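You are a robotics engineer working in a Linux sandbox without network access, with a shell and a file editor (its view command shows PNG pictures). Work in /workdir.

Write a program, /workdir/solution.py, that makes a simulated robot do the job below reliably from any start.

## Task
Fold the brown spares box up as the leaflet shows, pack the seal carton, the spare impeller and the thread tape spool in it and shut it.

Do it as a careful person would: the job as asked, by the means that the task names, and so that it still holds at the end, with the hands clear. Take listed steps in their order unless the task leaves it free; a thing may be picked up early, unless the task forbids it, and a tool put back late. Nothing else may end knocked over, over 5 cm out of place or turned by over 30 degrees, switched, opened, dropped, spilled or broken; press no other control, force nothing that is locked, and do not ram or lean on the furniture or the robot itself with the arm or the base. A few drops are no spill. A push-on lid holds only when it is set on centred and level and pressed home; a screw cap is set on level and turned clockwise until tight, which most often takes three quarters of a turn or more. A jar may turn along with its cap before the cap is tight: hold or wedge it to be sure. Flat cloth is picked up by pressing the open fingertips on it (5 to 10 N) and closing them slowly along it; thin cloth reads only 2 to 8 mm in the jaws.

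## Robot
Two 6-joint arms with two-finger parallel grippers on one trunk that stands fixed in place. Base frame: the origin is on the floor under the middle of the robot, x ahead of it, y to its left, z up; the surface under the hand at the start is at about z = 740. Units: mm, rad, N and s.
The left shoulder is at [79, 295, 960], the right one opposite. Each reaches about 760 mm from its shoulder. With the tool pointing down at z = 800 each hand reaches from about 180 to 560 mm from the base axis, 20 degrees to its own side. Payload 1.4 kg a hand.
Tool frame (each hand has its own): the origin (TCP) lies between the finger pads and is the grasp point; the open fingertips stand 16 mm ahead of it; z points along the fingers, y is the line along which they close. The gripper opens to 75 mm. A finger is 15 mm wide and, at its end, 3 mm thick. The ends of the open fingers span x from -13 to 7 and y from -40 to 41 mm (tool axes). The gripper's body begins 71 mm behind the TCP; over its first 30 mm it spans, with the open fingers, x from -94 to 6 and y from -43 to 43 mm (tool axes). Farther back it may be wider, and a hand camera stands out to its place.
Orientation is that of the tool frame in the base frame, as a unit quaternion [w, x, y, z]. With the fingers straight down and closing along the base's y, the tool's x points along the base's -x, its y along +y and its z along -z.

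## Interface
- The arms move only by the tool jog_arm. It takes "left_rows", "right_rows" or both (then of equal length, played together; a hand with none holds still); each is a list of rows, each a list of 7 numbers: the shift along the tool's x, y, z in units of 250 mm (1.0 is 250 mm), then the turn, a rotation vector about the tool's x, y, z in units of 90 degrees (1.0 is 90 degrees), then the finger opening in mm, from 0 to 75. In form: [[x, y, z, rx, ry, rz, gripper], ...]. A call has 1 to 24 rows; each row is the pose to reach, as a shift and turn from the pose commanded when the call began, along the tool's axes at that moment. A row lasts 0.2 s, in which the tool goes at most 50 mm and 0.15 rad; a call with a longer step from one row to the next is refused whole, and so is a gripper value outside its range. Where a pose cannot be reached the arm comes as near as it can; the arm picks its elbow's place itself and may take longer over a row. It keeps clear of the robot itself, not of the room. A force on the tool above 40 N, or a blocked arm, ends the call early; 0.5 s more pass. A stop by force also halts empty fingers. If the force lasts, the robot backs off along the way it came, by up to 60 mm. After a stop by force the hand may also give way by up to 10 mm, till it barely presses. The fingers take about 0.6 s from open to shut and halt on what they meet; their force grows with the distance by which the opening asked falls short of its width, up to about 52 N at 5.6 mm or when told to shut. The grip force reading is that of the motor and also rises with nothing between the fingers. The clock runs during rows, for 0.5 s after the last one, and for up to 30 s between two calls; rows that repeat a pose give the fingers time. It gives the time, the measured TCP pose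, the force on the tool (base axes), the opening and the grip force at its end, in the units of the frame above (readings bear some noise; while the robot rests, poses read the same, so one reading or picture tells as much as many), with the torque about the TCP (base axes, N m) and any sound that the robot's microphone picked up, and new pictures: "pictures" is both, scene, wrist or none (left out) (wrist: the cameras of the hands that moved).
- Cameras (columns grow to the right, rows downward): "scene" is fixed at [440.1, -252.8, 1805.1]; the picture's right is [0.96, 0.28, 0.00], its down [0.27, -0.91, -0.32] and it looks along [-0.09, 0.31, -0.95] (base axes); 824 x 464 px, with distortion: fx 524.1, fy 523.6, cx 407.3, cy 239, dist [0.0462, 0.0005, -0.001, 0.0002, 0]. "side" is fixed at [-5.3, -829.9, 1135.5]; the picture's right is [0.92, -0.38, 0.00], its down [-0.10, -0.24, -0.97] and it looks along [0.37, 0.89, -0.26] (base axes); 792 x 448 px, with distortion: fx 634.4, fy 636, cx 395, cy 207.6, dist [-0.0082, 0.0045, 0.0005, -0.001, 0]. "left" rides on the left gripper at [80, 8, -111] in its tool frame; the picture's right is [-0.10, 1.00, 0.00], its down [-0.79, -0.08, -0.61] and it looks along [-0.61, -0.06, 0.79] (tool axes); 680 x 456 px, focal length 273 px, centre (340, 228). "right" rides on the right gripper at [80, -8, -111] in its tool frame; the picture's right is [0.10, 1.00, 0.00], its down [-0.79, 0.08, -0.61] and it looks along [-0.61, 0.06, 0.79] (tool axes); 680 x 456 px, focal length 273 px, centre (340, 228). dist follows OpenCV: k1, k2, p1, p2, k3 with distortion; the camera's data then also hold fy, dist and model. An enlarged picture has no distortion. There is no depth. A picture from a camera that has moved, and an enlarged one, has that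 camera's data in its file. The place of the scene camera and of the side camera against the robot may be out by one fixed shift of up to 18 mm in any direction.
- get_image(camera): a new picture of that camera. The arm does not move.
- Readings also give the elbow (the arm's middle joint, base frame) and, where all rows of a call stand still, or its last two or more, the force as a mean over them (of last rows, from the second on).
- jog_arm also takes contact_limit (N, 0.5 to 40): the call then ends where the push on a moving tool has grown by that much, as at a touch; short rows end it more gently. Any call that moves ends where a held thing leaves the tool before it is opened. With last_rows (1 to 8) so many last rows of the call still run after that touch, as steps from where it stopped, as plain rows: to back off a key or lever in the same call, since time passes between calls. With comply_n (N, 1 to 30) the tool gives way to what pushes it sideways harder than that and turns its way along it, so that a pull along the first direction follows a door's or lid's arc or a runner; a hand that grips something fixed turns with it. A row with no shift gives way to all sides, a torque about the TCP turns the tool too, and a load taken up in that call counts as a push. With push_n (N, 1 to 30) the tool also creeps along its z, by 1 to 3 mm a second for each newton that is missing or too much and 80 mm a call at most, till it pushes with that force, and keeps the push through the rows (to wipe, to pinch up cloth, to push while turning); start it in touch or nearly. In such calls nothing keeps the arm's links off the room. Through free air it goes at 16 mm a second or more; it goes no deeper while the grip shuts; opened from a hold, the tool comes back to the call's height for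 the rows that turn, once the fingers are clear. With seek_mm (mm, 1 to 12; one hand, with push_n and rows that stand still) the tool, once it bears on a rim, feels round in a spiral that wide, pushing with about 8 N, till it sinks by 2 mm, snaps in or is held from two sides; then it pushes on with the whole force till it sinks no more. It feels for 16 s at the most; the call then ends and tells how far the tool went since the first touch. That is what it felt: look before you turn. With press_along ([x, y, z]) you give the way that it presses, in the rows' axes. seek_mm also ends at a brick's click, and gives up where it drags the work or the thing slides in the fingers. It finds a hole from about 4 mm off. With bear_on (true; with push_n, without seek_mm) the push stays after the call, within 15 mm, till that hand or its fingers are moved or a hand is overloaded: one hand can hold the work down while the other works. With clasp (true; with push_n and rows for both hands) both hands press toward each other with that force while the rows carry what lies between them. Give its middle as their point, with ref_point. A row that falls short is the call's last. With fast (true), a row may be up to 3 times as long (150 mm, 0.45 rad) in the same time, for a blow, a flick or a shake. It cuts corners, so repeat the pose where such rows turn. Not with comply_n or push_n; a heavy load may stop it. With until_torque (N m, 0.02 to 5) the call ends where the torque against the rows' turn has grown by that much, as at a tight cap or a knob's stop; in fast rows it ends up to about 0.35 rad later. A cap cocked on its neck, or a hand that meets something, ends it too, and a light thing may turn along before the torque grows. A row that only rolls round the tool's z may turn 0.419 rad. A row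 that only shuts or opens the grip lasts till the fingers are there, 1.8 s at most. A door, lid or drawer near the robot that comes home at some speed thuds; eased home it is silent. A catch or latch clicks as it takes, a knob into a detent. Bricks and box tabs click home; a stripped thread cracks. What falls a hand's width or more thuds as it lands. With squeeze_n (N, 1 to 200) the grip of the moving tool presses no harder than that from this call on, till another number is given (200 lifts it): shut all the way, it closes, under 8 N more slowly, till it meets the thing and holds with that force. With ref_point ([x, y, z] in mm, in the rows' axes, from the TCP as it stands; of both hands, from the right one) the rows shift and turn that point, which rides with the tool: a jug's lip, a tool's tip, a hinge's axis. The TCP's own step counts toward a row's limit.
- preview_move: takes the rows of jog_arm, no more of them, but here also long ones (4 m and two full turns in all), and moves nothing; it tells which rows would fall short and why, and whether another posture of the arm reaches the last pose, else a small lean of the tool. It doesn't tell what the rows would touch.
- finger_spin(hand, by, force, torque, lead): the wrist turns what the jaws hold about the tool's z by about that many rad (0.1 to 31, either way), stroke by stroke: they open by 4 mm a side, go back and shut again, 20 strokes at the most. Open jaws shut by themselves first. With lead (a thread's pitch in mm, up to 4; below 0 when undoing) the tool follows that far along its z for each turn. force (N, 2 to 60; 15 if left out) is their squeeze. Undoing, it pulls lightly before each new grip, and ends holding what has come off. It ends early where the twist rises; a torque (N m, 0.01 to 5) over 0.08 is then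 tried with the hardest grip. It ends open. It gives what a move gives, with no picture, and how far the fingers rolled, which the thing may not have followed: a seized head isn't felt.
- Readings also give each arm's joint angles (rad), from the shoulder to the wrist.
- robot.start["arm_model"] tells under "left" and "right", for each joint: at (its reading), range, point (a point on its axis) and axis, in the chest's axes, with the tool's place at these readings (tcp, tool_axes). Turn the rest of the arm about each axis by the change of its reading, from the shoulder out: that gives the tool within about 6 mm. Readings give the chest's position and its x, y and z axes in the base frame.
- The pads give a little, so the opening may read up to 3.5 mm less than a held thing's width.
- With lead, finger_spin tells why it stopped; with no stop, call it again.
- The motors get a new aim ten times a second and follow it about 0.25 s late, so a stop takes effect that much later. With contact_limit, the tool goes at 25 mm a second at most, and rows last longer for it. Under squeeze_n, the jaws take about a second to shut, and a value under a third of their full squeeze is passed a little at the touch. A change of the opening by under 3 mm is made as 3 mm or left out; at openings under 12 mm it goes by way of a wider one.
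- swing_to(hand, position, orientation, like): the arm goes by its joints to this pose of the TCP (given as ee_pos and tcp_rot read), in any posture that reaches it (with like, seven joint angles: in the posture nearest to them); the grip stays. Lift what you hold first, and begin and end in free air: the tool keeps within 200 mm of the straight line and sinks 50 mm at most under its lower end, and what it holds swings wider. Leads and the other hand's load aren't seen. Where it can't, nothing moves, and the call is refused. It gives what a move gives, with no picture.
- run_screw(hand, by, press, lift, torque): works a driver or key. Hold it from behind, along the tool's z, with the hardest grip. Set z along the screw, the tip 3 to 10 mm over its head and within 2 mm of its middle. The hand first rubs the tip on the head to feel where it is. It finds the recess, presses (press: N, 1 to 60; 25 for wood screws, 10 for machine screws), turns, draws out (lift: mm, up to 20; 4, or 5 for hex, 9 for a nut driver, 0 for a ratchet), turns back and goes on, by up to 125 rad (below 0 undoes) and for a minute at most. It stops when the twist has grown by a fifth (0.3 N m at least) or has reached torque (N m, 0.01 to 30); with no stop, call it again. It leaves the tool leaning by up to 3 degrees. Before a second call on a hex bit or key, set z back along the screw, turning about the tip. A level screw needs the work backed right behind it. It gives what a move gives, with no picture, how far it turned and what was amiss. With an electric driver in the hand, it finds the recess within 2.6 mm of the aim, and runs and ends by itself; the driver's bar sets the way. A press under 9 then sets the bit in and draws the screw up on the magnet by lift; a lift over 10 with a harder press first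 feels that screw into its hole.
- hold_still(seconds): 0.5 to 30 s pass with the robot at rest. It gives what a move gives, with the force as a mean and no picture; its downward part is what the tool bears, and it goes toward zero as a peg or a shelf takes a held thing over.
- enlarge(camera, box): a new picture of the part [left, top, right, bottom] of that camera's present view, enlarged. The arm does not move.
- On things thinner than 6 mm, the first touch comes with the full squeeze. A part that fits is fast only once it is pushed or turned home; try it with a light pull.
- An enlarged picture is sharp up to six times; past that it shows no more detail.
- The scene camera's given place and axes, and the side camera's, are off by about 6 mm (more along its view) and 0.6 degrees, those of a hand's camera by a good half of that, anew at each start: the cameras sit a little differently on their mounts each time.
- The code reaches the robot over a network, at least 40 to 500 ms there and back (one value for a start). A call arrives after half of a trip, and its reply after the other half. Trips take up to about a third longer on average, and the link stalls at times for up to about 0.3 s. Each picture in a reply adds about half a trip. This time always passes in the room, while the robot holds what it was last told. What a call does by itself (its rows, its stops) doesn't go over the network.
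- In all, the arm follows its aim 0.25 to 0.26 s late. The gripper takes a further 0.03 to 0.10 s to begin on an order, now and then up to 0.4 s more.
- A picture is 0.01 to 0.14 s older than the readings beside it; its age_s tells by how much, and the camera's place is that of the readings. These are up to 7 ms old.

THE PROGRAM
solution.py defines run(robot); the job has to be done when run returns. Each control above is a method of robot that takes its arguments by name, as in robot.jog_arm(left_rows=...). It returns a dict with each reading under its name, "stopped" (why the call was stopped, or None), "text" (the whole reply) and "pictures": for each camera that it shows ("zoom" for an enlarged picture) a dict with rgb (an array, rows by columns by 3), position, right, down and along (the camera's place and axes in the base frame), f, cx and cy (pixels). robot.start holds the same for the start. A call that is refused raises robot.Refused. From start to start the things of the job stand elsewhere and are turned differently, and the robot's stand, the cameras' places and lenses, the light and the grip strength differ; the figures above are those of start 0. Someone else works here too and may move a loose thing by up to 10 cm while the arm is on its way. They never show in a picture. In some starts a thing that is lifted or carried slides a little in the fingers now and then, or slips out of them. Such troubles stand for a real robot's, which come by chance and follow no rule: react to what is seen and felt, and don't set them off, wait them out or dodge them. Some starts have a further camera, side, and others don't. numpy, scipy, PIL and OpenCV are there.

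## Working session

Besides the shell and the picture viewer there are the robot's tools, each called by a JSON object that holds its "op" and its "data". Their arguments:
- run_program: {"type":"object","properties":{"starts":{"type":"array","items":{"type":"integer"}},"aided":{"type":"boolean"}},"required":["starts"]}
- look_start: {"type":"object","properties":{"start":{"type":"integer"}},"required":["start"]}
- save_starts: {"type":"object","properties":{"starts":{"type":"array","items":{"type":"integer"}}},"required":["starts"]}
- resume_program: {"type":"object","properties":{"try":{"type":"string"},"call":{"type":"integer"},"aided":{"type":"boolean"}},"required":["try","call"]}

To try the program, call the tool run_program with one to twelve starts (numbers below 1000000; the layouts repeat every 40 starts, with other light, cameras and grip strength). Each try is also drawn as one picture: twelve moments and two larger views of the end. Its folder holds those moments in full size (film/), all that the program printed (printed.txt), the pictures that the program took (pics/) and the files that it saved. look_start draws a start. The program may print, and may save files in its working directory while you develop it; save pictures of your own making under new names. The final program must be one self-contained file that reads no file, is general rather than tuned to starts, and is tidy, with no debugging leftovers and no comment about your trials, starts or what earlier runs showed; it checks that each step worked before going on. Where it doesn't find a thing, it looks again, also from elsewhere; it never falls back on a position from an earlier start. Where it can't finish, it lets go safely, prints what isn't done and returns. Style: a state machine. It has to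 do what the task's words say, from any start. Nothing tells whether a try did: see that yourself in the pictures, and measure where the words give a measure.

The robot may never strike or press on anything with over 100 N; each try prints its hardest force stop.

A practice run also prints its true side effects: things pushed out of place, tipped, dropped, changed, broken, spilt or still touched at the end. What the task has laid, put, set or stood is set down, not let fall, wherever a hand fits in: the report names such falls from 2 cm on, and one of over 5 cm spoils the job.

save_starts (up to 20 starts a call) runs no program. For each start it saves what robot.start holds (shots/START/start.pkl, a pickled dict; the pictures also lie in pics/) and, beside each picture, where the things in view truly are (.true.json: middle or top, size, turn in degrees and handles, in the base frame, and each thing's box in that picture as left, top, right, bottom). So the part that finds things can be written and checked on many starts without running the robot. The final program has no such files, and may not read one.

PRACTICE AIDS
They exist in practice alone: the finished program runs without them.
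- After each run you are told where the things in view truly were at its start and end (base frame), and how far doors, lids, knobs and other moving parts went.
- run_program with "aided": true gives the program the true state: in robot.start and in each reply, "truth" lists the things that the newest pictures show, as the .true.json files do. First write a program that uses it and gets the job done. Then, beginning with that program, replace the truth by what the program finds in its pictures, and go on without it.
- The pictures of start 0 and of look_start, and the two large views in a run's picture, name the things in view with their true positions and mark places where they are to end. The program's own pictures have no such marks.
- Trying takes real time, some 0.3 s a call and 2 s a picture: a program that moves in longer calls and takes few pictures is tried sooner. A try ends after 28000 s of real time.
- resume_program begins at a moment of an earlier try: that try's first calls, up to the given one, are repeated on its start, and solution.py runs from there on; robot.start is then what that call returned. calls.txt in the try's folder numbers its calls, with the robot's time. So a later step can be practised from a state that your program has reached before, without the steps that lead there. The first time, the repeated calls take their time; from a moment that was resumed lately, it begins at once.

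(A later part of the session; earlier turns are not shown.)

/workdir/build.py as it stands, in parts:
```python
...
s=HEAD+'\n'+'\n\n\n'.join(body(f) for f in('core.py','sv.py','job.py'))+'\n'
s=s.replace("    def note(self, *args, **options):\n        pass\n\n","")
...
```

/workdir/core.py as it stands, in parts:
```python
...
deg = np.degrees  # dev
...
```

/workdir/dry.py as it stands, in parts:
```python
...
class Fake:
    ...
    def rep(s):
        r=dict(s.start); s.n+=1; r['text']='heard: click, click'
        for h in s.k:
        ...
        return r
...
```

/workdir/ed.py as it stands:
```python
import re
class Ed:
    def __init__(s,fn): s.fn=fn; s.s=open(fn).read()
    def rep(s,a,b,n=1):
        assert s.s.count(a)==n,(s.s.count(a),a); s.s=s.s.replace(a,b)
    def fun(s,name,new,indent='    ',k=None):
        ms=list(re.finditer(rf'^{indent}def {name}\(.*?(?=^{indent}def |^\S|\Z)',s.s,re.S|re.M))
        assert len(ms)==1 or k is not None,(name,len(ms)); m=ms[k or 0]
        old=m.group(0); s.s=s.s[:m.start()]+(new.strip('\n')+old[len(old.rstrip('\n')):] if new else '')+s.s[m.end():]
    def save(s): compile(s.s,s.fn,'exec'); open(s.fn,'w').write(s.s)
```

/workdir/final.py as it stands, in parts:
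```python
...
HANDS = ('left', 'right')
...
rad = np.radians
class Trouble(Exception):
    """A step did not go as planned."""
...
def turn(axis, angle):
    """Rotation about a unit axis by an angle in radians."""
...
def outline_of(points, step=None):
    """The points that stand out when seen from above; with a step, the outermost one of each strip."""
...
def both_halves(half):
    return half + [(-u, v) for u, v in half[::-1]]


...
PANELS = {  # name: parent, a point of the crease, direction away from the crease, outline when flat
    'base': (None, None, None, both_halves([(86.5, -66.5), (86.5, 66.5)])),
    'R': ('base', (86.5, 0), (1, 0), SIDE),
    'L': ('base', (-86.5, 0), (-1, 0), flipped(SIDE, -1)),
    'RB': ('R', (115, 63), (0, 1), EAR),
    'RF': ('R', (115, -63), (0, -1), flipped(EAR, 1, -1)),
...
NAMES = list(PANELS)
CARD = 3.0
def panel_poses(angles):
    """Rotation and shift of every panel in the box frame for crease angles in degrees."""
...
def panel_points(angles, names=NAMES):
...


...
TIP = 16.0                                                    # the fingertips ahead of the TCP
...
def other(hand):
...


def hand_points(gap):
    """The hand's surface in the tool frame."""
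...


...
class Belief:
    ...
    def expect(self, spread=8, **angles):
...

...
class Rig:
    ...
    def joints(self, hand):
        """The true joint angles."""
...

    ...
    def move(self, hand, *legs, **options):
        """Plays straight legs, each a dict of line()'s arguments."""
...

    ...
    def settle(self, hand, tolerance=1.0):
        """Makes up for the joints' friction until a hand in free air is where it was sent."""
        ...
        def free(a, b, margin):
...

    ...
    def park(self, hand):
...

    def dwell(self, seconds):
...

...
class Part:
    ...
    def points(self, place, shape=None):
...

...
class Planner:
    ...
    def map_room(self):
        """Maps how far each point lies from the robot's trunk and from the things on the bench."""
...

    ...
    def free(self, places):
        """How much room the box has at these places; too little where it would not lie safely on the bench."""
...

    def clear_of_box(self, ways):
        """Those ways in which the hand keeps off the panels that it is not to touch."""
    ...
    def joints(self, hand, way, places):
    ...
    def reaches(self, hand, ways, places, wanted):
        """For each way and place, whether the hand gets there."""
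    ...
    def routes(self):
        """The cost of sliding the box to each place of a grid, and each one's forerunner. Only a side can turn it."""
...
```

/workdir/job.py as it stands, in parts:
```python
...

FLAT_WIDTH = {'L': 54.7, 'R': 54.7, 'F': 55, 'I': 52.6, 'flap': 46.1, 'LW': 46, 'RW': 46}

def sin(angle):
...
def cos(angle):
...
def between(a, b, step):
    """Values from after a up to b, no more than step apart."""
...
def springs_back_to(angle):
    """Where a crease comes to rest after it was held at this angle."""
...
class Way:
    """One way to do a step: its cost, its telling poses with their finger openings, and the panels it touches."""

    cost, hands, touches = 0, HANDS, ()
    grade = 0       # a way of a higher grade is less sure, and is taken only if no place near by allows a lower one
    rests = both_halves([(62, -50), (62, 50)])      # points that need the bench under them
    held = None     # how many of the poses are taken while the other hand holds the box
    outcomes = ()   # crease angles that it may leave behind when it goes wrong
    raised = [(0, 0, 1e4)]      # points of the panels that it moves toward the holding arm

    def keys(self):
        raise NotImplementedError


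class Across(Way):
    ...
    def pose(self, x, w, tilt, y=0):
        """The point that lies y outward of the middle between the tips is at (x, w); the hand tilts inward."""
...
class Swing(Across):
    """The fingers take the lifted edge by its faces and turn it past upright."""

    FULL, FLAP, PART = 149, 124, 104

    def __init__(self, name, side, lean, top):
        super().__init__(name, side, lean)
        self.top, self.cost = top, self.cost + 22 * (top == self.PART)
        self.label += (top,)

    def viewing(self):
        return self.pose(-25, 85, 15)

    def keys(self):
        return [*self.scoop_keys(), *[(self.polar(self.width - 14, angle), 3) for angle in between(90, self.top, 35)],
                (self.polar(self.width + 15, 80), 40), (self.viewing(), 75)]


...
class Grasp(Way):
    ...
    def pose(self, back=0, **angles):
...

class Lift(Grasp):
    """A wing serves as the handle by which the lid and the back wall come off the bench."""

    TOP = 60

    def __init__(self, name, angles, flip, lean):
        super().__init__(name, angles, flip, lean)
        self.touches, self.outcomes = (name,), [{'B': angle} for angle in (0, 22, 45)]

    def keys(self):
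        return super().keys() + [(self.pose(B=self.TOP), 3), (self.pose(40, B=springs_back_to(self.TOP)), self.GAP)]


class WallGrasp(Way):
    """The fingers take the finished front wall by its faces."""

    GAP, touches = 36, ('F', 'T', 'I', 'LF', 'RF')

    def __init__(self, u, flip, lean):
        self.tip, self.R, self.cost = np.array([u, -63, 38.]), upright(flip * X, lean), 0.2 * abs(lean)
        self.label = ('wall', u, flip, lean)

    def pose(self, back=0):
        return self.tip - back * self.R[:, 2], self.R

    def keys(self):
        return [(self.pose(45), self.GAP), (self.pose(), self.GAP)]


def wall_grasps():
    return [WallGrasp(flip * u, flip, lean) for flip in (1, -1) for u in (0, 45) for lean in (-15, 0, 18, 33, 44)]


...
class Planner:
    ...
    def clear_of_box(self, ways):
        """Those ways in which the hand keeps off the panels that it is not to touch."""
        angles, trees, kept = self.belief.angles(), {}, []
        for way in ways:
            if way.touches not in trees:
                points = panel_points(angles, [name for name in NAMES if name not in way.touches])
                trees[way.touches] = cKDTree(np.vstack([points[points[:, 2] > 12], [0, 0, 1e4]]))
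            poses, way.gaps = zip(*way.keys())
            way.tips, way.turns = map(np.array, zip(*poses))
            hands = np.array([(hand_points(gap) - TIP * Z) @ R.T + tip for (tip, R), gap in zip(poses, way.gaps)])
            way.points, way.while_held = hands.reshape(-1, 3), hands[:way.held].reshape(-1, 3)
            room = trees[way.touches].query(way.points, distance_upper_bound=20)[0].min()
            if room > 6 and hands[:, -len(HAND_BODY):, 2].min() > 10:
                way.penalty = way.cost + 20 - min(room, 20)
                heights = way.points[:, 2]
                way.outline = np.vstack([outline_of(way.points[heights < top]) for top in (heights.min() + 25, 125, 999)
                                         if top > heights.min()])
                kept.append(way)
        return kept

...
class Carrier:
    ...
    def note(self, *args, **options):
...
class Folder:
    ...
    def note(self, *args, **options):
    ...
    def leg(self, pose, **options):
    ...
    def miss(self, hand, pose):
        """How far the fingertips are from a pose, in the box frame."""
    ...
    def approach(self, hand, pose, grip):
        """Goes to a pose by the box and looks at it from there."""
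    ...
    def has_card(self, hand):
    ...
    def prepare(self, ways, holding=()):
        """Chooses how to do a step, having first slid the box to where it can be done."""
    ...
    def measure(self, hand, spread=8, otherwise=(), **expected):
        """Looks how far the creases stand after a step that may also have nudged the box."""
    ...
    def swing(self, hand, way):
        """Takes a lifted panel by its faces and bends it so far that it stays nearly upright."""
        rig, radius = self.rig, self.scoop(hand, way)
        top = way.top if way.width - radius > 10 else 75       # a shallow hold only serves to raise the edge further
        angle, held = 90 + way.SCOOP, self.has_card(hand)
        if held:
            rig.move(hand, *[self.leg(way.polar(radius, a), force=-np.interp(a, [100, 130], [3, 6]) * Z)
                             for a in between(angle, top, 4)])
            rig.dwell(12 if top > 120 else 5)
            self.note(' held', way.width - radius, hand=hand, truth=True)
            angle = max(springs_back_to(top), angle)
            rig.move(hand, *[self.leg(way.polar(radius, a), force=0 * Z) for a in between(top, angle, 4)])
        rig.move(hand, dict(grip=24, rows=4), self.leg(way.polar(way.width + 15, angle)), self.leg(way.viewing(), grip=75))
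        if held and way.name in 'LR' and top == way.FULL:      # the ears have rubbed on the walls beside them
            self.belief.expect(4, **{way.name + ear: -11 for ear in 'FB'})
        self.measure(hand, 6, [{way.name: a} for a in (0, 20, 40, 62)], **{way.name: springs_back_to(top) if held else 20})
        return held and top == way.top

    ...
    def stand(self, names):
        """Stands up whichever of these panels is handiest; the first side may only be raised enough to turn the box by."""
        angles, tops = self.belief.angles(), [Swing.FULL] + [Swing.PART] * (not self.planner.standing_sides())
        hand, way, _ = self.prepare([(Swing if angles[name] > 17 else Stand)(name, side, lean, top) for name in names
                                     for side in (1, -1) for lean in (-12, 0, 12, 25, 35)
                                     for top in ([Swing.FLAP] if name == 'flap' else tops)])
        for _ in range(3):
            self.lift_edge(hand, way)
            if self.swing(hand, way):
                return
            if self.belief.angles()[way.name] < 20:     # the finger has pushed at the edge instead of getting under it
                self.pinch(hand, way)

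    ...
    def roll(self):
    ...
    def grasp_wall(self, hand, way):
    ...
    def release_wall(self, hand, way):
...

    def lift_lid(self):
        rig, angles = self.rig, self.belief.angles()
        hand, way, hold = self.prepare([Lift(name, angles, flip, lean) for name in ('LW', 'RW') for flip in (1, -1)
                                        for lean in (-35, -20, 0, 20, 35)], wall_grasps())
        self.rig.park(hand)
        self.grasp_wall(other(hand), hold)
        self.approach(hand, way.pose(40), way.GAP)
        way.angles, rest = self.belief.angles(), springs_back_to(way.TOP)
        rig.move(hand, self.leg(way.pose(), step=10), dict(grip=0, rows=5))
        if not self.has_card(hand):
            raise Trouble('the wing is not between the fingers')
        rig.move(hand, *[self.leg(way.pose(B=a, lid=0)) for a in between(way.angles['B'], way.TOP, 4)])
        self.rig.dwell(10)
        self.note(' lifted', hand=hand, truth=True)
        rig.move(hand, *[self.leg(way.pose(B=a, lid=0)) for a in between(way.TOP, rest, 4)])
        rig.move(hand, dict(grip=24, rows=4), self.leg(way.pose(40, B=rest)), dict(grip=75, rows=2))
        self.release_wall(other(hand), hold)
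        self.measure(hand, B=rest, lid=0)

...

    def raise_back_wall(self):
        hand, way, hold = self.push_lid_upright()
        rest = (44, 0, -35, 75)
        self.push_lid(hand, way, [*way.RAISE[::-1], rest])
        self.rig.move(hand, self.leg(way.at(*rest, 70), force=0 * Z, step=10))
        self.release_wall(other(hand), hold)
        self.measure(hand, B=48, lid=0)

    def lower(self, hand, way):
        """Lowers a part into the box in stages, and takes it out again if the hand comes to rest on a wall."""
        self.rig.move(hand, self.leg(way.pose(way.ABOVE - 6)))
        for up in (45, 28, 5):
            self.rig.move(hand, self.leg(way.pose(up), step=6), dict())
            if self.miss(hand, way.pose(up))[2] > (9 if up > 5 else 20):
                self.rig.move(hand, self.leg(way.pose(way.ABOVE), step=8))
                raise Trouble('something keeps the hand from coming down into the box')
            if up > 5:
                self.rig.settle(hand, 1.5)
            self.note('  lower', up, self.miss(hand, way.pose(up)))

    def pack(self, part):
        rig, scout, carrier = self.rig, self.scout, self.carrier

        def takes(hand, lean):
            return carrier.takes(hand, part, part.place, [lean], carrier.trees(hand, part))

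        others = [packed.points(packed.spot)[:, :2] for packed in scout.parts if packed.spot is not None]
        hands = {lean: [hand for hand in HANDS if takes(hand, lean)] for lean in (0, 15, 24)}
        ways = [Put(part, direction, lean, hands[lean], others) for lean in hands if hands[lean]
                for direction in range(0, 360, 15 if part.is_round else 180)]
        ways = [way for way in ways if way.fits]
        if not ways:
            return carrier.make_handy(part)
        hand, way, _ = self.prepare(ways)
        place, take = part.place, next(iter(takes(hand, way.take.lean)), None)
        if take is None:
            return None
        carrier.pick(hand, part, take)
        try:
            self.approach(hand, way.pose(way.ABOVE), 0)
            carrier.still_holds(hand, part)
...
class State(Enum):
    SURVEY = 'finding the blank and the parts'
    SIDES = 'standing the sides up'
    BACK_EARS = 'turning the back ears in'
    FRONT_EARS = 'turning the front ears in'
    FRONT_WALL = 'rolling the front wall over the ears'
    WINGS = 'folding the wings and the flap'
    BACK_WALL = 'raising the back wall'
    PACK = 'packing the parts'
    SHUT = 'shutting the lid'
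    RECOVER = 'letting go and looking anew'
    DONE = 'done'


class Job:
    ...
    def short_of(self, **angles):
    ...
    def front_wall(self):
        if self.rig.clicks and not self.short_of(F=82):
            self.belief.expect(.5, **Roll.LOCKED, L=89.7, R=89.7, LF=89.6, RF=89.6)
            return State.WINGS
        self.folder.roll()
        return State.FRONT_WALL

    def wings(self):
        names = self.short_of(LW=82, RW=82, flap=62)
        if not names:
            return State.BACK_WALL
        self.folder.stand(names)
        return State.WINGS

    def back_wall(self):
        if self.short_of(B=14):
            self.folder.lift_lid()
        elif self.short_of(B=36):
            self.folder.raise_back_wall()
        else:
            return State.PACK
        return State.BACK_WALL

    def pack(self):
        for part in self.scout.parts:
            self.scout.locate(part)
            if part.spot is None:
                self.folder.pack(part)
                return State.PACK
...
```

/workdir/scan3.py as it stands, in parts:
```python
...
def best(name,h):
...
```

```bash
cd /workdir && cat > e19.py <<'E'
from ed import Ed
import re
e=Ed('job.py')
e.rep("""    raised = [(0, 0, 1e4)]      # points of the panels that it moves toward the holding arm
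""","""    raised = [(0, 0, 1e4)]      # points of the panels that it moves toward the holding arm
    sweeps = np.zeros((0, 3))   # points that the panels pass on their way up
""")
a=e.s.index('class Lift(Grasp):'); b=e.s.index('class WallGrasp(Way):')
e.s=e.s[:a]+'''class Fold(Grasp):
    """The fingers take a wing or the flap of the raised lid by its faces and turn it about its crease."""

    RADIUS = 24

    def __init__(self, name, angles, flip, lean):
        _, point, out, _ = PANELS[name]
        out, is_flap = np.array([*out, 0.]), name == 'flap'
        along = flip * np.cross(Z, out)
        self.name, self.angles, self.touches, self.cost = name, angles, (name,), 0.2 * abs(lean)
        self.point = np.array([*point, CARD / 2]) + self.RADIUS * out
        self.R = turn(Z, rad(lean)) @ np.array([along, np.cross(-out, along), -out]).T
        self.ahead, self.top, self.dip = (8, 124, 18) if is_flap else (35, 150, 0)
        self.outcomes = [{name: angle} for angle in (0, 20, 42, 65, 88)]
        self.label = (name, flip, lean)

    def start(self):
        return min(self.angles[self.name] + self.ahead, max(self.angles[self.name], 60))

    def at(self, angle, back=0):
        """The lid dips while the flap goes over, or the hand would have to lie level."""
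        return self.pose(back, **{self.name: angle, 'B': self.angles['B'] - np.interp(angle, [75, self.top], [0, self.dip])})

    def keys(self):
        turning = [(self.at(angle), 3) for angle in between(self.start(), self.top, 35)]
        return [(self.at(self.start(), 60), 75), (self.at(self.start()), 75), *turning, (self.at(springs_back_to(self.top), 60), 75)]


'''+e.s[b:]
e.rep('''def wall_grasps():
    return [WallGrasp(flip * u, flip, lean) for flip in (1, -1) for u in (0, 45) for lean in (-15, 0, 18, 33, 44)]
''','''def wall_grasps(kind=WallGrasp):
    return [kind(flip * u, flip, lean) for flip in (1, -1) for u in (0, 45) for lean in (-15, 0, 18, 33, 44)]


class Tip(WallGrasp):
    """The box is tipped over onto its back wall, which lies on the bench and so comes to stand against the ears."""

    TOP, HINGE = 89, np.array([0, 66.5, CARD / 2])
    rests = Way.rests + both_halves([(62, 125)])
    outcomes = [{'B': angle} for angle in (0, 25, 48)]
    sweeps = np.vstack([[(u, 66.5 - 141 * cos(a), 141 * sin(a)) for u in (-90, 0, 90) for a in range(23, 114, 15)],
                        *[outline_of(panel_points({'B': a}, ('lid', 'flap', 'LW', 'RW')), 60) for a in (20, 38, 55)]])

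    def __init__(self, u, flip, lean):
        super().__init__(u, flip, lean)
        self.tip = self.tip - 8 * Z

    def at(self, angle):
        R = turn(X, -rad(angle))
        return R @ (self.tip - self.HINGE) + self.HINGE, R @ self.R

    def keys(self):
        return super().keys() + [(self.at(angle), 10) for angle in between(0, self.TOP, 30)]
''')
e.rep("""                way.outline = np.vstack([outline_of(way.points[heights < top]) for top in (heights.min() + 25, 125, 999)
                                         if top > heights.min()])
""","""                way.outline = np.vstack([way.sweeps] + [outline_of(way.points[heights < top]) for top in (heights.min() + 25, 125, 999)
                                                        if top > heights.min()])
""")
e.rep('''        """Stands up whichever of these panels is handiest; the first side may only be raised enough to turn the box by."""''',
 '''        """Stands up whichever of these sides is handiest; the first one may only be raised enough to turn the box by."""''')
e.rep("""                                     for side in (1, -1) for lean in (-12, 0, 12, 25, 35)
                                     for top in ([Swing.FLAP] if name == 'flap' else tops)])""",
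"""                                     for side in (1, -1) for lean in (-12, 0, 12, 25, 35) for top in tops])""")
e.rep("    FULL, FLAP, PART = 149, 124, 104","    FULL, PART = 149, 104")
e.rep("FLAT_WIDTH = {'L': 54.7, 'R': 54.7, 'F': 55, 'I': 52.6, 'flap': 46.1, 'LW': 46, 'RW': 46}","FLAT_WIDTH = {'L': 54.7, 'R': 54.7, 'F': 55, 'I': 52.6}")
e.rep("        if held and way.name in 'LR' and top == way.FULL: ","        if held and top == way.FULL: ")
e.fun('raise_back_wall','')
e.fun('lift_lid','''
    def raise_back_wall(self):
        """The wall springs half way back when the box is set down again."""
        rig = self.rig
        hand, way, _ = self.prepare(wall_grasps(Tip))
        self.grasp_wall(hand, way)

        def legs(start, end):
            return [self.leg(way.at(a), force=-np.interp(a, [45, way.TOP], [.5, 4]) * Z) for a in between(start, end, 4)]

        for a, b in ((0, 30), (30, 60), (60, way.TOP)):  # dev
            rig.move(hand, *legs(a, b))  # dev
            self.note(' tipping', b, self.miss(hand, way.at(b)), hand=hand, truth=True)
        rig.dwell(12)
        self.note(' tipped', hand=hand, truth=True)
        rig.move(hand, *legs(way.TOP, 0))
        self.note(' down', self.miss(hand, way.at(0)), hand=hand, truth=True)
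        self.release_wall(hand, way)
        rig.move(hand, self.leg(way.pose(60), grip=75))
        self.belief.expect(3, lid=0)
        self.measure(hand, 6, way.outcomes[:2], B=springs_back_to(way.TOP))

    def fold_one(self, names):
        """A wing would turn the box, so the other hand holds it; the flap only presses it on the bench."""
        rig, angles = self.rig, self.belief.angles()
        hand, way, hold = self.prepare([Fold(name, angles, flip, lean) for name in names for flip in (1, -1)
                                        for lean in (-45, -32, -16, 0, 16, 32, 45)], () if 'flap' in names else wall_grasps())
        if hold:
            rig.park(hand)
            self.grasp_wall(other(hand), hold)
        self.approach(hand, way.at(way.start(), 60), 75)
        way.angles = self.belief.angles()
        start, rest = way.start(), springs_back_to(way.top)
        self.note(' before', way.angles['B'], way.angles['lid'], way.angles[way.name], hand=hand, truth=True)
        rig.move(hand, self.leg(way.at(start), step=10))
        rig.settle(hand, 2)
        self.note(' astride', hand=hand, truth=True)
        rig.move(hand, dict(grip=4, rows=10), dict(rows=2), dict(grip=0), dict(rows=2))
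        self.note(' closed', self.miss(hand, way.at(start)), hand=hand, truth=True)
        if not self.has_card(hand):
            raise Trouble(f'panel {way.name} is not between the fingers')
        rig.move(hand, *[self.leg(way.at(a)) for a in between(start, way.top, 4)])
        rig.dwell(12)
        self.note(' held', self.miss(hand, way.at(way.top)), hand=hand, truth=True)
        rig.move(hand, *[self.leg(way.at(a)) for a in between(way.top, rest, 4)])
        rig.move(hand, dict(grip=30, rows=4), self.leg(way.at(rest, 35), step=10), self.leg(way.at(rest, 60), grip=75))
        if hold:
            self.release_wall(other(hand), hold)
        self.belief.expect(3, B=way.angles['B'], lid=way.angles['lid'])
        self.measure(hand, 4, way.outcomes[:4], **{way.name: rest})
''')
e.rep("""    WINGS = 'folding the wings and the flap'
    BACK_WALL = 'raising the back wall'
""","""    BACK_WALL = 'raising the back wall'
    WINGS = 'folding the wings and the flap'
""")
e.rep("""            return State.WINGS
        self.folder.roll()""","""            return State.BACK_WALL
        self.folder.roll()""")
e.fun('wings','')
e.fun('back_wall','''
    def back_wall(self):
        if not self.short_of(B=36):
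            return State.WINGS
        self.folder.raise_back_wall()
        return State.BACK_WALL

    def wings(self):
        names = self.short_of(LW=82, RW=82) or self.short_of(flap=62)
        if not names:
            return State.PACK
        self.folder.fold_one(names)
        return State.WINGS
''')
e.save()
E
python e19.py && time python dry.py 0 1 2 3 5 8 10 13
```

```text
0 >S(320,280,149) L.l-12 >(320,500,159) L.l12 >(360,140,129) >(380,120,109) >(380,100,79) R.l12 >(380,160,49) RB.l0 >(400,200,29) LB.l0 I.l12 LF.r-12 >(280,140,359) RF.r0 >(380,160,49) >(380,160,119) >(340,200,149) F.l10 >(500,80,39) wall.r-1 ASIDE ASIDE ASIDE ['While folding the wings and the flap: there is no place at which the hands reach the box.'] 277c 40s
1 >S(440,180,3) L.l-12 >(380,180,43) R.l12 >(420,180,53) L.l12 RB.l0 >(420,180,23) LB.l0 I.l12 LF.r-12 >(340,100,353) RF.r0 >(380,60,23) F.r10 >(440,20,353) wall.l-1 ASIDE ASIDE ASIDE ['While folding the wings and the flap: there is no place at which the hands reach the box.'] 259c 42s
2 L.l12 >(400,80,55) L.l0 R.l12 >(400,100,35) RB.l0 >(440,120,15) LB.l0 >(420,140,15) I.l12 LF.r-12 >(340,80,5) RF.r0 >(420,160,115) >(380,180,155) F.l10 >(500,220,165) wall.l1 ASIDE ASIDE ASIDE ['While folding the wings and the flap: there is no place at which the hands reach the box.'] 270c 42s
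3 >S(320,320,158) L.l-12 >(340,320,138) L.l12 >(400,320,118) R.l12 >(380,280,38) RB.l0 >(400,300,18) LB.l0 I.l12 >(360,220,28) LF.r-12 >(300,140,358) RF.r0 >(360,360,198) F.l0 >(480,400,188) wall.l1 ASIDE ASIDE ASIDE ['While folding the wings and the flap: there is no place at which the hands reach the box.'] 265c 44s
5 >S(440,260,330) L.l12 >(380,280,300) R.l12 >(400,300,300) L.l12 >(420,280,310) LB.l0 >(400,260,320) RB.l0 >(420,260,320) I.l12 >(400,200,20) LF.r-12 >(340,120,350) RF.r0 >(340,20,0) F.r10 >(420,0,350) wall.l-1 ASIDE ASIDE ASIDE ['While folding the wings and the flap: there is no place at which the hands reach the box.'] 275c 42s
8 R.l-12 >(280,400,338) >(340,520,288) R.l12 ASIDE ASIDE ASIDE >(280,360,348) >(360,0,38) >(420,-120,98) L.r12 >(400,-60,18) RB.l0 >(340,100,8) LB.l0 I.l12 LF.r12 >(320,80,8) RF.r0 >(320,80,18) F.r10 >(480,-120,38) wall.r-1 ['While folding the wings and the flap: there is no place at which the hands reach the box.'] 278c 30s
10 R.l12 >(400,60,65) L.l12 >(400,80,35) RB.l0 >(400,120,15) LB.l0 I.l12 LF.r0 >(360,80,355) RF.r0 >(340,40,5) F.r10 >(400,-40,345) wall.l-1 ASIDE ASIDE ASIDE ['While folding the wings and the flap: there is no place at which the hands reach the box.'] 240c 39s
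13 L.l12 >(360,60,33) R.l12 >(400,80,53) L.l0 >(400,80,33) RB.l0 >(440,80,13) LB.l0 >(420,100,3) I.l12 >(420,100,13) LF.r-12 >(380,60,353) RF.r0 >(380,20,3) F.r10 >(440,20,353) wall.l-1 ASIDE ASIDE ASIDE ['While folding the wings and the flap: there is no place at which the hands reach the box.'] 264c 44s
real	2m48.570s
user	4m49.619s
sys	0m25.781s
```

```bash
cd /workdir && cat > t_fold.py <<'E'
import sys,pickle,time
from jd import *
J,n,extra=pickle.load(open('runs/101_start135/s419.pkl','rb'))
P=J.folder.planner; P.failed=[];P.chosen=[];P.barred=[]; P.map_room()
def setB(b,**k): J.belief.expect(1,B=b,lid=0,**k)
def cells(way,hand,wanted=.14):
    return P.reaches(hand,[way],G,wanted)[0]
P.routes(); G=P.grid[P.free(P.grid)>16]; G=G[::3]; print(len(G))
if __name__=='__main__':
  setB(48)
  for name in('RW','flap'):
    for flip in(1,-1):
      for lean in(-45,-32,-16,0,16,32,45):
        w=Fold(name,J.belief.angles(),flip,lean); ok=P.clear_of_box([w])
        pts=panel_points(J.belief.angles(),[x for x in NAMES if x not in w.touches]); t=cKDTree(pts[pts[:,2]>12])
        hs=[(hand_points(g)-TIP*Z)@R.T+p for (p,R),g in w.keys()]
        print(name,flip,lean,[int(t.query(h)[0].min()) for h in hs],[int(cells(w,h).sum()) for h in HANDS] if ok else '')
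E
python t_fold.py
```

```text
1402
RW 1 -45 [2, 0, 0, 0, 0, 0, 2] 
RW 1 -32 [25, 2, 1, 1, 0, 0, 2] 
RW 1 -16 [62, 19, 4, 5, 7, 0, 30] 
RW 1 0 [91, 44, 24, 23, 18, 2, 75] 
RW 1 16 [88, 43, 22, 22, 17, 8, 80] [0, 0]
RW 1 32 [80, 42, 20, 20, 16, 3, 72] 
RW 1 45 [72, 42, 19, 19, 15, 2, 62] 
RW -1 -45 [52, 14, 1, 1, 7, 2, 1] 
RW -1 -32 [72, 40, 6, 2, 16, 4, 0] 
RW -1 -16 [88, 43, 22, 19, 17, 8, 44] [2, 9]
RW -1 0 [92, 44, 24, 23, 18, 9, 84] [2, 0]
RW -1 16 [88, 43, 22, 22, 17, 1, 80] 
RW -1 32 [81, 42, 21, 21, 16, 1, 72] 
RW -1 45 [73, 32, 19, 11, 1, 1, 63] 
flap 1 -45 [73, 26, 15, 10, 0, 0, 59] 
flap 1 -32 [81, 43, 21, 21, 1, 0, 80] 
flap 1 -16 [88, 43, 22, 22, 2, 0, 87] 
flap 1 0 [92, 44, 24, 24, 2, 1, 91] 
flap 1 16 [88, 43, 22, 22, 1, 1, 87] 
flap 1 32 [80, 42, 21, 21, 2, 0, 79] 
flap 1 45 [72, 42, 19, 19, 2, 0, 70] 
flap -1 -45 [72, 42, 19, 19, 1, 0, 70] 
flap -1 -32 [80, 42, 21, 21, 2, 1, 79] 
flap -1 -16 [88, 43, 22, 22, 2, 1, 87] 
flap -1 0 [92, 44, 24, 24, 2, 1, 91] 
flap -1 16 [88, 43, 22, 22, 2, 0, 87] 
flap -1 32 [81, 43, 21, 21, 2, 0, 80] 
flap -1 45 [73, 26, 15, 10, 1, 0, 59] 
```

```bash
cd /workdir && cat > t_fold2.py <<'E'
from t_fold import *
import itertools
class W(Fold):
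    def __init__(s,name,flip,lean,path):
        super().__init__(name,J.belief.angles(),flip,lean); s.path=path
    def keys(s): return [(s.pose(back,**{s.name:a,'B':b}),g) for a,b,back,g in s.path]
def prep(w):
    poses,w.gaps=zip(*w.keys()); w.tips,w.turns=map(np.array,zip(*poses))
    hs=np.array([(hand_points(g)-TIP*Z)@R.T+p for (p,R),g in w.keys()]); w.points=hs.reshape(-1,3); w.outline=outline_of(w.points)
    cl=[]
    for h,(a,b,*_) in zip(hs,w.path):
        an={**J.belief.angles(),'B':b}; pts=panel_points(an,[x for x in NAMES if x!=w.name]); cl.append(int(cKDTree(pts).query(h)[0].min()))
    return min(cl)
setB(48)
if __name__=='__main__':
  for name,paths in(('RW',{'35-150@48':[(35,48,60,75),(35,48,0,75),(90,48,0,3),(150,48,0,3)],'60-150@48':[(60,48,60,75),(60,48,0,75),(90,48,0,3),(150,48,0,3)],
     '60@48-150@28':[(60,48,60,75),(60,48,0,75),(90,40,0,3),(150,28,0,3)],'80@48-150@28':[(80,48,60,75),(80,48,0,75),(90,40,0,3),(150,28,0,3)],'80@48-150@10':[(80,48,60,75),(80,48,0,75),(90,40,0,3),(150,10,0,3)],'35-115@48':[(35,48,60,75),(35,48,0,75),(90,48,0,3),(115,48,0,3)],'5-100@48':[(5,48,60,75),(5,48,0,75),(60,48,0,3),(100,48,0,3)]}),
     ('flap',{'8@48-124@30':[(8,48,60,75),(8,48,0,75),(70,48,0,3),(124,30,0,3)],'35@48-124@28':[(35,48,60,75),(35,48,0,75),(70,48,0,3),(124,28,0,3)],'8@48-124@10':[(8,48,60,75),(8,48,0,75),(70,40,0,3),(124,10,0,3)],'35@48-124@48':[(35,48,60,75),(35,48,0,75),(70,48,0,3),(124,48,0,3)]})):
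    for k,path in paths.items():
      print(name,k)
      for flip in(1,-1):
        out=[]
        for lean in(-45,-32,-16,0,16,32,45):
          w=W(name,flip,lean,path); c=prep(w); out.append(f"{lean}:c{c} {'/'.join(str(int(cells(w,h).sum())) for h in HANDS)}")
        print('  ',flip,' | '.join(out))
E
python t_fold2.py; python -c "
import pickle,numpy as np
s=pickle.load(open('shots/0/start.pkl','rb')); print(np.round(s['arm_model']['left']['range'],2).tolist())"
```

```text
1402
RW 35-150@48
   1 -45:c0 0/0 | -32:c0 0/0 | -16:c0 0/0 | 0:c2 0/0 | 16:c8 0/0 | 32:c3 106/0 | 45:c2 276/2
   -1 -45:c1 0/0 | -32:c1 0/14 | -16:c8 2/9 | 0:c9 2/0 | 16:c1 1/0 | 32:c1 0/0 | 45:c1 0/0
RW 60-150@48
   1 -45:c0 0/0 | -32:c0 0/0 | -16:c0 0/0 | 0:c2 0/0 | 16:c8 0/0 | 32:c3 99/0 | 45:c2 330/1
   -1 -45:c1 0/8 | -32:c1 0/44 | -16:c8 17/41 | 0:c9 26/13 | 16:c1 9/0 | 32:c1 0/0 | 45:c1 0/0
RW 60@48-150@28
   1 -45:c0 0/0 | -32:c1 0/0 | -16:c0 0/0 | 0:c9 0/0 | 16:c8 11/0 | 32:c3 161/0 | 45:c2 332/16
   -1 -45:c1 0/23 | -32:c4 21/54 | -16:c2 23/26 | 0:c7 13/3 | 16:c1 0/0 | 32:c1 0/0 | 45:c1 29/0
RW 80@48-150@28
   1 -45:c0 0/0 | -32:c1 0/0 | -16:c0 0/0 | 0:c9 0/0 | 16:c8 6/0 | 32:c3 140/0 | 45:c2 150/4
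   -1 -45:c0 0/69 | -32:c0 28/114 | -16:c2 52/67 | 0:c7 34/23 | 16:c1 25/0 | 32:c1 18/0 | 45:c1 82/0
RW 80@48-150@10
   1 -45:c0 0/0 | -32:c1 0/0 | -16:c0 0/0 | 0:c9 0/0 | 16:c8 7/0 | 32:c3 29/0 | 45:c2 49/5
   -1 -45:c0 1/64 | -32:c0 32/91 | -16:c1 41/41 | 0:c9 23/6 | 16:c1 14/0 | 32:c1 12/0 | 45:c1 48/0
RW 35-115@48
   1 -45:c0 0/0 | -32:c0 0/0 | -16:c3 0/0 | 0:c20 0/0 | 16:c18 37/0 | 32:c17 216/0 | 45:c16 358/2
   -1 -45:c1 0/0 | -32:c4 0/14 | -16:c18 17/35 | 0:c20 16/19 | 16:c19 132/8 | 32:c17 189/0 | 45:c3 211/1
RW 5-100@48
   1 -45:c0 0/0 | -32:c1 0/0 | -16:c6 0/0 | 0:c23 0/0 | 16:c21 5/0 | 32:c20 125/0 | 45:c18 257/7
   -1 -45:c0 0/0 | -32:c1 0/0 | -16:c20 0/0 | 0:c23 6/22 | 16:c21 4/32 | 32:c20 2/26 | 45:c8 176/30
flap 8@48-124@30
   1 -45:c1 24/0 | -32:c4 2/0 | -16:c17 0/0 | 0:c18 5/0 | 16:c16 144/24 | 32:c15 251/117 | 45:c14 283/221
   -1 -45:c14 355/107 | -32:c15 312/49 | -16:c16 165/7 | 0:c18 4/0 | 16:c17 0/0 | 32:c4 0/0 | 45:c1 15/0
flap 35@48-124@28
   1 -45:c1 110/0 | -32:c4 65/0 | -16:c17 11/0 | 0:c18 62/0 | 16:c16 219/39 | 32:c15 297/159 | 45:c14 330/276
   -1 -45:c14 441/137 | -32:c15 404/71 | -16:c16 294/13 | 0:c18 64/0 | 16:c17 3/0 | 32:c4 35/0 | 45:c1 77/4
flap 8@48-124@10
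   1 -45:c1 154/11 | -32:c4 191/3 | -16:c17 228/0 | 0:c18 303/6 | 16:c16 383/77 | 32:c15 406/191 | 45:c14 370/305
   -1 -45:c14 460/144 | -32:c15 476/89 | -16:c16 402/17 | 0:c18 321/0 | 16:c17 214/2 | 32:c4 170/22 | 45:c1 152/33
flap 35@48-124@48
   1 -45:c1 2/0 | -32:c4 0/0 | -16:c17 0/0 | 0:c18 1/0 | 16:c16 77/7 | 32:c15 118/93 | 45:c14 118/200
   -1 -45:c14 71/107 | -32:c15 97/52 | -16:c16 72/2 | 0:c18 0/0 | 16:c17 0/0 | 32:c4 0/0 | 45:c1 1/1
[[-2.58, 3.02], [-1.54, 2.06], [0.0, 0.0], [0.03, 3.05], [-1.54, 1.54], [0.03, 3.11], [-2.06, 2.06]]
```

```bash
cd /workdir && cat > t_fold3.py <<'E'
from t_fold2 import *
Fold.RADIUS=31
ch=J.rig.arms['left'].chain
rs=np.arange(200,721,40); ys=np.arange(0,360,15)
def pmap(ws,title):
    print(title); print('     '+''.join(f'{y:<4d}' for y in ys))
    for r in rs:
        pl=np.array([(ch.foot[0]+r,ch.foot[1],rad(y)) for y in ys]); best=['.']*len(ys); sl=np.full(len(ys),.13)
        for k,w in ws.items():
            s=P.joints('left',w,pl)[1]
            for i in np.flatnonzero(s>sl): best[i]=k; sl[i]=s[i]
        if any(b!='.' for b in best): print(f'{r:4d} '+''.join(f'{b:<4s}' for b in best))
def mk(name,flip,lean,path):
    w=W(name,flip,lean,path); c=prep(w); w.c=c; return w
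if __name__=='__main__':
  for t,path in {'35-149@48':[(35,48,60,75),(35,48,0,75),(90,48,0,3),(149,48,0,3)],'60@48-149@28':[(60,48,60,75),(60,48,0,75),(90,40,0,3),(149,28,0,3)]}.items():
    ws={f'{"ab"[flip<0]}{lean}':mk('RW',flip,lean,path) for flip in(1,-1) for lean in(-32,-16,0,16,25,32,40)}
    print({k:w.c for k,w in ws.items()})
    pmap({k:w for k,w in ws.items() if w.c>=5},t)
  hs={f'{"ab"[w.label[2]<0]}{w.label[3]}':w for w in P.clear_of_box(wall_grasps())}
  pmap(hs,'holder')
E
python t_fold3.py
```

```text
1402
{'a-32': 0, 'a-16': 1, 'a0': 3, 'a16': 12, 'a25': 11, 'a32': 8, 'a40': 5, 'b-32': 0, 'b-16': 12, 'b0': 12, 'b16': 6, 'b25': 1, 'b32': 2, 'b40': 1}
35-149@48
     0   15  30  45  60  75  90  105 120 135 150 165 180 195 210 225 240 255 270 285 300 315 330 345 
 200 .   .   .   .   .   .   .   a40 a32 a16 a16 a40 a32 .   .   b16 b0  b0  .   .   .   .   .   .   
 240 .   .   .   .   .   .   .   a40 a40 a32 .   .   .   .   .   .   b0  b0  .   .   .   .   .   .   
 280 .   .   .   .   .   .   .   a40 a40 a40 .   .   .   .   .   .   b0  b0  .   .   .   .   .   .   
 320 .   .   .   .   .   .   .   a40 a40 a40 .   .   .   .   .   .   .   b0  .   .   .   .   .   .   
 360 .   .   .   .   .   .   .   a40 a40 .   .   .   .   .   .   .   .   b0  b-16.   .   .   .   .   
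 400 .   .   .   .   .   .   .   a40 a40 .   .   .   .   .   .   .   .   b-16b-16.   .   .   .   .   
 440 .   .   .   .   .   .   .   a40 a40 .   .   .   .   .   .   .   .   b-16.   .   .   .   .   .   
 480 .   .   .   .   .   .   .   a40 .   .   .   .   .   .   .   .   .   b-16.   .   .   .   .   .   
 520 .   .   .   .   .   .   .   a40 .   .   .   .   .   .   .   .   .   .   .   .   .   .   .   .   
{'a-32': 0, 'a-16': 1, 'a0': 13, 'a16': 12, 'a25': 11, 'a32': 8, 'a40': 5, 'b-32': 4, 'b-16': 3, 'b0': 12, 'b16': 6, 'b25': 1, 'b32': 2, 'b40': 1}
60@48-149@28
     0   15  30  45  60  75  90  105 120 135 150 165 180 195 210 225 240 255 270 285 300 315 330 345 
 200 .   .   .   .   .   .   a40 a40 a25 a0  a0  .   .   .   .   b0  b0  b0  b0  b0  b0  b0  .   .   
 240 .   .   .   .   .   .   a40 a40 a40 a16 a25 .   .   .   .   .   b0  b0  b0  b0  b0  .   .   .   
 280 .   .   .   .   .   .   a40 a40 a40 a40 .   .   .   .   .   .   .   b0  b0  b0  b0  .   .   .   
 320 .   .   .   .   .   .   a40 a40 a40 a40 .   .   .   .   .   .   .   b0  b0  b0  b0  .   .   .   
 360 .   .   .   .   .   .   a40 a40 a40 a40 .   .   .   .   .   .   .   .   .   b0  .   .   .   .   
 400 .   .   .   .   .   .   a40 a40 a40 .   .   .   .   .   .   .   .   .   .   b0  .   .   .   .   
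 440 .   .   .   .   .   .   .   a40 a40 .   .   .   .   .   .   .   .   .   .   .   .   .   .   .   
 480 .   .   .   .   .   .   .   a40 a40 .   .   .   .   .   .   .   .   .   .   .   .   .   .   .   
 520 .   .   .   .   .   .   .   a40 a40 .   .   .   .   .   .   .   .   .   .   .   .   .   .   .   
 560 .   .   .   .   .   .   .   .   a40 .   .   .   .   .   .   .   .   .   .   .   .   .   .   .   
holder
     0   15  30  45  60  75  90  105 120 135 150 165 180 195 210 225 240 255 270 285 300 315 330 345 
 200 b-15b-15b-15b-15b-15b-15a-15a-15a-15a-15a-15a-15a-15a-15a-15a-15a-15a-15a-15b-15b-15b-15b-15b-15
 240 b0  b0  b0  b0  b0  b0  a-15b-15a0  a0  a0  a0  a0  a-15a-15a-15a-15a-15a-15b-15b-15b-15b-15b-15
 280 b0  b0  b0  b18 b33 b18 a-15b-15a18 a18 a0  a0  a0  a0  a0  a-15a-15a-15a-15b-15b-15b-15b0  b0  
 320 b0  b0  b18 b18 b33 b18 a-15b-15a33 a18 a18 a0  a0  a0  a0  a0  a0  a-15a-15b-15b0  b0  b0  b0  
 360 b18 b18 b18 b33 b44 b18 a-15b-15a33 a33 a18 a18 a18 a0  a0  a0  a0  a0  a-15b0  b0  b0  b0  b0  
 400 b18 b18 b33 b33 b44 a-15a-15b-15a33 a33 a33 a18 a18 a18 a18 a18 a18 a18 b-15b18 b18 b18 b18 b18 
 440 b18 b18 b33 b33 b44 a-15a0  b-15a44 a33 a33 a18 a18 a18 a18 a18 a33 a18 a-15b18 b33 b18 b18 b18 
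 480 b33 b33 b33 b44 b44 .   .   .   a44 a33 a33 a33 a33 a18 a18 a33 a33 a18 b-15b18 b33 b33 b18 b18 
 520 b33 b33 b44 b44 b44 .   .   .   a44 a44 a44 a33 a33 a33 a33 a33 a33 a33 a-15b33 b33 b33 b33 b33 
 560 b44 b44 b44 b44 .   .   .   .   .   a44 a44 a44 a44 a33 a33 a33 a44 a33 a0  a-15b33 b33 b33 b33 
 600 b44 b44 b44 .   .   .   .   .   .   .   a44 a44 a44 a44 a44 a44 a44 a33 .   b33 b44 b44 b44 b44 
 640 b44 b44 b44 .   .   .   .   .   .   .   a44 a44 a44 a44 a44 a44 a44 .   .   .   b44 b44 b44 b44 
 680 b44 b44 .   .   .   .   .   .   .   .   .   a44 a44 a44 a44 a44 .   .   .   .   .   b44 b44 b44 
 720 .   .   .   .   .   .   .   .   .   .   .   .   .   a44 a44 .   .   .   .   .   .   .   b44 b44 
```

```bash
cd /workdir && cat > t_fold4.py <<'E'
from t_fold3 import *
def pen(w):
    (p,R),g=w.keys()[-1]; h=(hand_points(g)-TIP*Z)@R.T+p; Rl,tl=panel_poses({'B':w.path[-1][1]})['lid']; l=(h-tl)@Rl
    on=lambda n:np.array([cv2.pointPolygonTest(np.array(PANELS[n][3],'f4'),(float(a),float(b)),True)>-2 for a,b in l[:,:2]])
    f=l[on('flap')]; ang=deg(np.arctan2(f[:,2]-3,f[:,1]-244.5)).min() if len(f) else 90
    return round(float(np.min(l[on('lid'),2]-3)),1),round(float(ang))
for t,path in {'35-149@48':[(35,48,60,75),(35,48,0,75),(90,48,0,3),(149,48,0,3)]}.items():
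  for flip,lean in((1,40),(1,50),(1,60),(1,75),(1,90),(-1,60),(-1,75),(-1,90)):
    w=mk('RW',flip,lean,path); w.point[1]=204; prep(w); pmap({'x':w},f'{flip} {lean} {pen(w)}')
E
python t_fold4.py | grep -v "^     0"
```

```text
1402
1 40 (7.7, 18)
 200 .   .   .   .   .   .   .   x   x   .   .   x   .   .   .   .   .   .   .   .   .   .   .   .   
 240 .   .   .   .   .   .   .   x   x   .   .   .   .   .   .   .   .   .   .   .   .   .   .   .   
 280 .   .   .   .   .   .   .   x   x   x   .   .   .   .   .   .   .   .   .   .   .   .   .   .   
 320 .   .   .   .   .   .   .   x   x   x   .   .   .   .   .   .   .   .   .   .   .   .   .   .   
 360 .   .   .   .   .   .   .   x   x   .   .   .   .   .   .   .   .   .   .   .   .   .   .   .   
 400 .   .   .   .   .   .   .   x   x   .   .   .   .   .   .   .   .   .   .   .   .   .   .   .   
 440 .   .   .   .   .   .   .   x   x   .   .   .   .   .   .   .   .   .   .   .   .   .   .   .   
 480 .   .   .   .   .   .   .   x   .   .   .   .   .   .   .   .   .   .   .   .   .   .   .   .   
 520 .   .   .   .   .   .   .   x   .   .   .   .   .   .   .   .   .   .   .   .   .   .   .   .   
1 50 (8.6, -5)
 200 .   .   .   .   .   .   x   x   .   .   .   x   .   .   .   .   .   .   .   .   .   .   .   .   
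 240 .   .   .   .   .   .   x   x   x   .   .   .   .   .   .   .   .   .   .   .   .   .   .   .   
 280 .   .   .   .   .   .   x   x   x   .   .   .   .   .   .   .   .   .   .   .   .   .   .   .   
 320 .   .   .   .   .   .   x   x   x   x   .   .   .   .   .   .   .   .   .   .   .   .   .   .   
 360 .   .   .   .   .   .   x   x   x   x   .   .   .   .   .   .   .   .   .   .   .   .   .   .   
 400 .   .   .   .   .   .   x   x   x   x   .   .   .   .   .   .   .   .   .   .   .   .   .   .   
 440 .   .   .   .   .   .   x   x   x   .   .   .   .   .   .   .   .   .   .   .   .   .   .   .   
 480 .   .   .   .   .   .   x   x   x   .   .   .   .   .   .   .   .   .   .   .   .   .   .   .   
 520 .   .   .   .   .   .   x   x   x   .   .   .   .   .   .   .   .   .   .   .   .   .   .   .   
 560 .   .   .   .   .   .   x   x   .   .   .   .   .   .   .   .   .   .   .   .   .   .   .   .   
 600 .   .   .   .   .   .   .   x   .   .   .   .   .   .   .   .   .   .   .   .   .   .   .   .   
1 60 (8.8, -16)
 200 .   .   .   .   .   .   x   x   .   .   .   .   .   .   .   .   .   .   .   .   .   .   .   .   
 240 .   .   .   .   .   .   x   x   .   .   .   .   .   .   .   .   .   .   .   .   .   .   .   .   
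 280 .   .   .   .   .   x   x   x   x   .   .   .   .   .   .   .   .   .   .   .   .   .   .   .   
 320 .   .   .   .   .   x   x   x   x   .   .   .   .   .   .   .   .   .   .   .   .   .   .   .   
 360 .   .   .   .   .   x   x   x   x   x   .   .   .   .   .   .   .   .   .   .   .   .   .   .   
 400 .   .   .   .   .   x   x   x   x   x   .   .   .   .   .   .   .   .   .   .   .   .   .   .   
 440 .   .   .   .   .   x   x   x   x   x   .   .   .   .   .   .   .   .   .   .   .   .   .   .   
 480 .   .   .   .   .   x   x   x   x   x   .   .   .   .   .   .   .   .   .   .   .   .   .   .   
 520 .   .   .   .   .   .   x   x   x   .   .   .   .   .   .   .   .   .   .   .   .   .   .   .   
 560 .   .   .   .   .   .   x   x   x   .   .   .   .   .   .   .   .   .   .   .   .   .   .   .   
 600 .   .   .   .   .   .   x   x   x   .   .   .   .   .   .   .   .   .   .   .   .   .   .   .   
 640 .   .   .   .   .   .   .   x   .   .   .   .   .   .   .   .   .   .   .   .   .   .   .   .   
1 75 (4.9, -29)
 200 .   .   .   .   .   .   .   x   .   .   .   .   .   .   .   .   .   .   .   .   .   .   .   .   
 240 .   .   .   .   .   .   x   x   .   .   .   .   .   .   .   .   .   .   .   .   .   .   .   .   
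 280 .   .   .   .   .   x   x   x   .   .   .   .   .   .   .   .   .   .   .   .   .   .   .   .   
 320 .   .   .   .   .   x   x   x   x   .   .   .   .   .   .   .   .   .   .   .   .   .   .   .   
 360 .   .   .   .   x   x   x   x   x   .   .   .   .   .   .   .   .   .   .   .   .   .   .   .   
 400 .   .   .   .   x   x   x   x   x   x   .   .   .   .   .   .   .   .   .   .   .   .   .   .   
 440 .   .   .   .   x   x   x   x   x   x   .   .   .   .   .   .   .   .   .   .   .   .   .   .   
 480 .   .   .   .   x   x   x   x   x   x   .   .   .   .   .   .   .   .   .   .   .   .   .   .   
 520 .   .   .   .   .   x   x   x   x   x   .   .   .   .   .   .   .   .   .   .   .   .   .   .   
 560 .   .   .   .   .   x   x   x   x   x   .   .   .   .   .   .   .   .   .   .   .   .   .   .   
 600 .   .   .   .   .   x   x   x   x   x   .   .   .   .   .   .   .   .   .   .   .   .   .   .   
 640 .   .   .   .   .   x   x   x   x   .   .   .   .   .   .   .   .   .   .   .   .   .   .   .   
 680 .   .   .   .   .   .   x   x   x   .   .   .   .   .   .   .   .   .   .   .   .   .   .   .   
 720 .   .   .   .   .   .   .   x   .   .   .   .   .   .   .   .   .   .   .   .   .   .   .   .   
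1 90 (-0.6, -63)
 320 .   .   .   .   .   x   .   x   .   .   .   .   .   .   .   .   .   .   .   .   .   .   .   .   
 360 .   .   .   .   .   x   x   x   x   .   .   .   .   .   .   .   .   .   .   .   .   .   .   .   
 400 .   .   .   .   .   x   x   x   x   .   .   .   .   .   .   .   .   .   .   .   .   .   .   .   
 440 .   .   .   .   x   x   x   x   x   .   .   .   .   .   .   .   .   .   .   .   .   .   .   .   
 480 .   .   .   .   x   x   x   x   x   .   .   .   .   .   .   .   .   .   .   .   .   .   .   .   
 520 .   .   .   .   x   x   x   x   x   .   .   .   .   .   .   .   .   .   .   .   .   .   .   .   
 560 .   .   .   .   x   x   x   x   x   x   .   .   .   .   .   .   .   .   .   .   .   .   .   .   
 600 .   .   .   .   x   x   x   x   x   x   .   .   .   .   .   .   .   .   .   .   .   .   .   .   
 640 .   .   .   .   .   x   x   x   x   x   .   .   .   .   .   .   .   .   .   .   .   .   .   .   
 680 .   .   .   .   .   x   x   x   x   x   .   .   .   .   .   .   .   .   .   .   .   .   .   .   
 720 .   .   .   .   .   x   x   x   x   .   .   .   .   .   .   .   .   .   .   .   .   .   .   .   
-1 60 (-0.4, -159)
 200 .   .   .   .   .   .   .   .   .   .   x   x   x   .   .   .   .   .   .   .   .   .   .   .   
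 240 .   .   .   .   .   .   .   .   .   .   x   x   .   .   .   .   .   .   .   .   .   .   .   .   
 280 .   .   .   .   .   .   .   .   .   .   x   x   .   .   .   .   .   .   .   .   .   .   .   .   
-1 75 (-8.3, -163)
 200 .   .   .   .   x   x   .   .   .   x   x   x   .   .   .   .   .   .   .   .   .   .   .   .   
 240 .   .   .   x   .   .   .   .   .   x   x   x   .   .   .   .   .   .   .   .   .   .   .   .   
 280 .   .   .   .   .   .   .   .   .   x   x   x   .   .   .   .   .   .   .   .   .   .   .   .   
 320 .   .   .   .   .   .   .   .   .   .   x   x   .   .   .   .   .   .   .   .   .   .   .   .   
 360 .   .   .   .   .   .   .   .   .   .   .   x   .   .   .   .   .   .   .   .   .   .   .   .   
 400 .   .   .   .   .   .   .   .   .   .   .   x   .   .   .   .   .   .   .   .   .   .   .   .   
-1 90 (-18.4, -100)
 200 .   .   x   x   x   x   .   .   x   x   x   .   .   .   .   .   .   .   .   .   .   .   .   .   
 240 .   .   x   x   x   x   x   .   x   x   x   .   .   .   .   .   .   .   .   .   .   .   .   .   
 280 .   .   x   .   .   .   .   .   x   x   x   .   .   .   .   .   .   .   .   .   .   .   .   .   
 320 .   .   .   .   .   .   .   .   .   .   x   .   .   .   .   .   .   .   .   .   .   .   .   .   
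```

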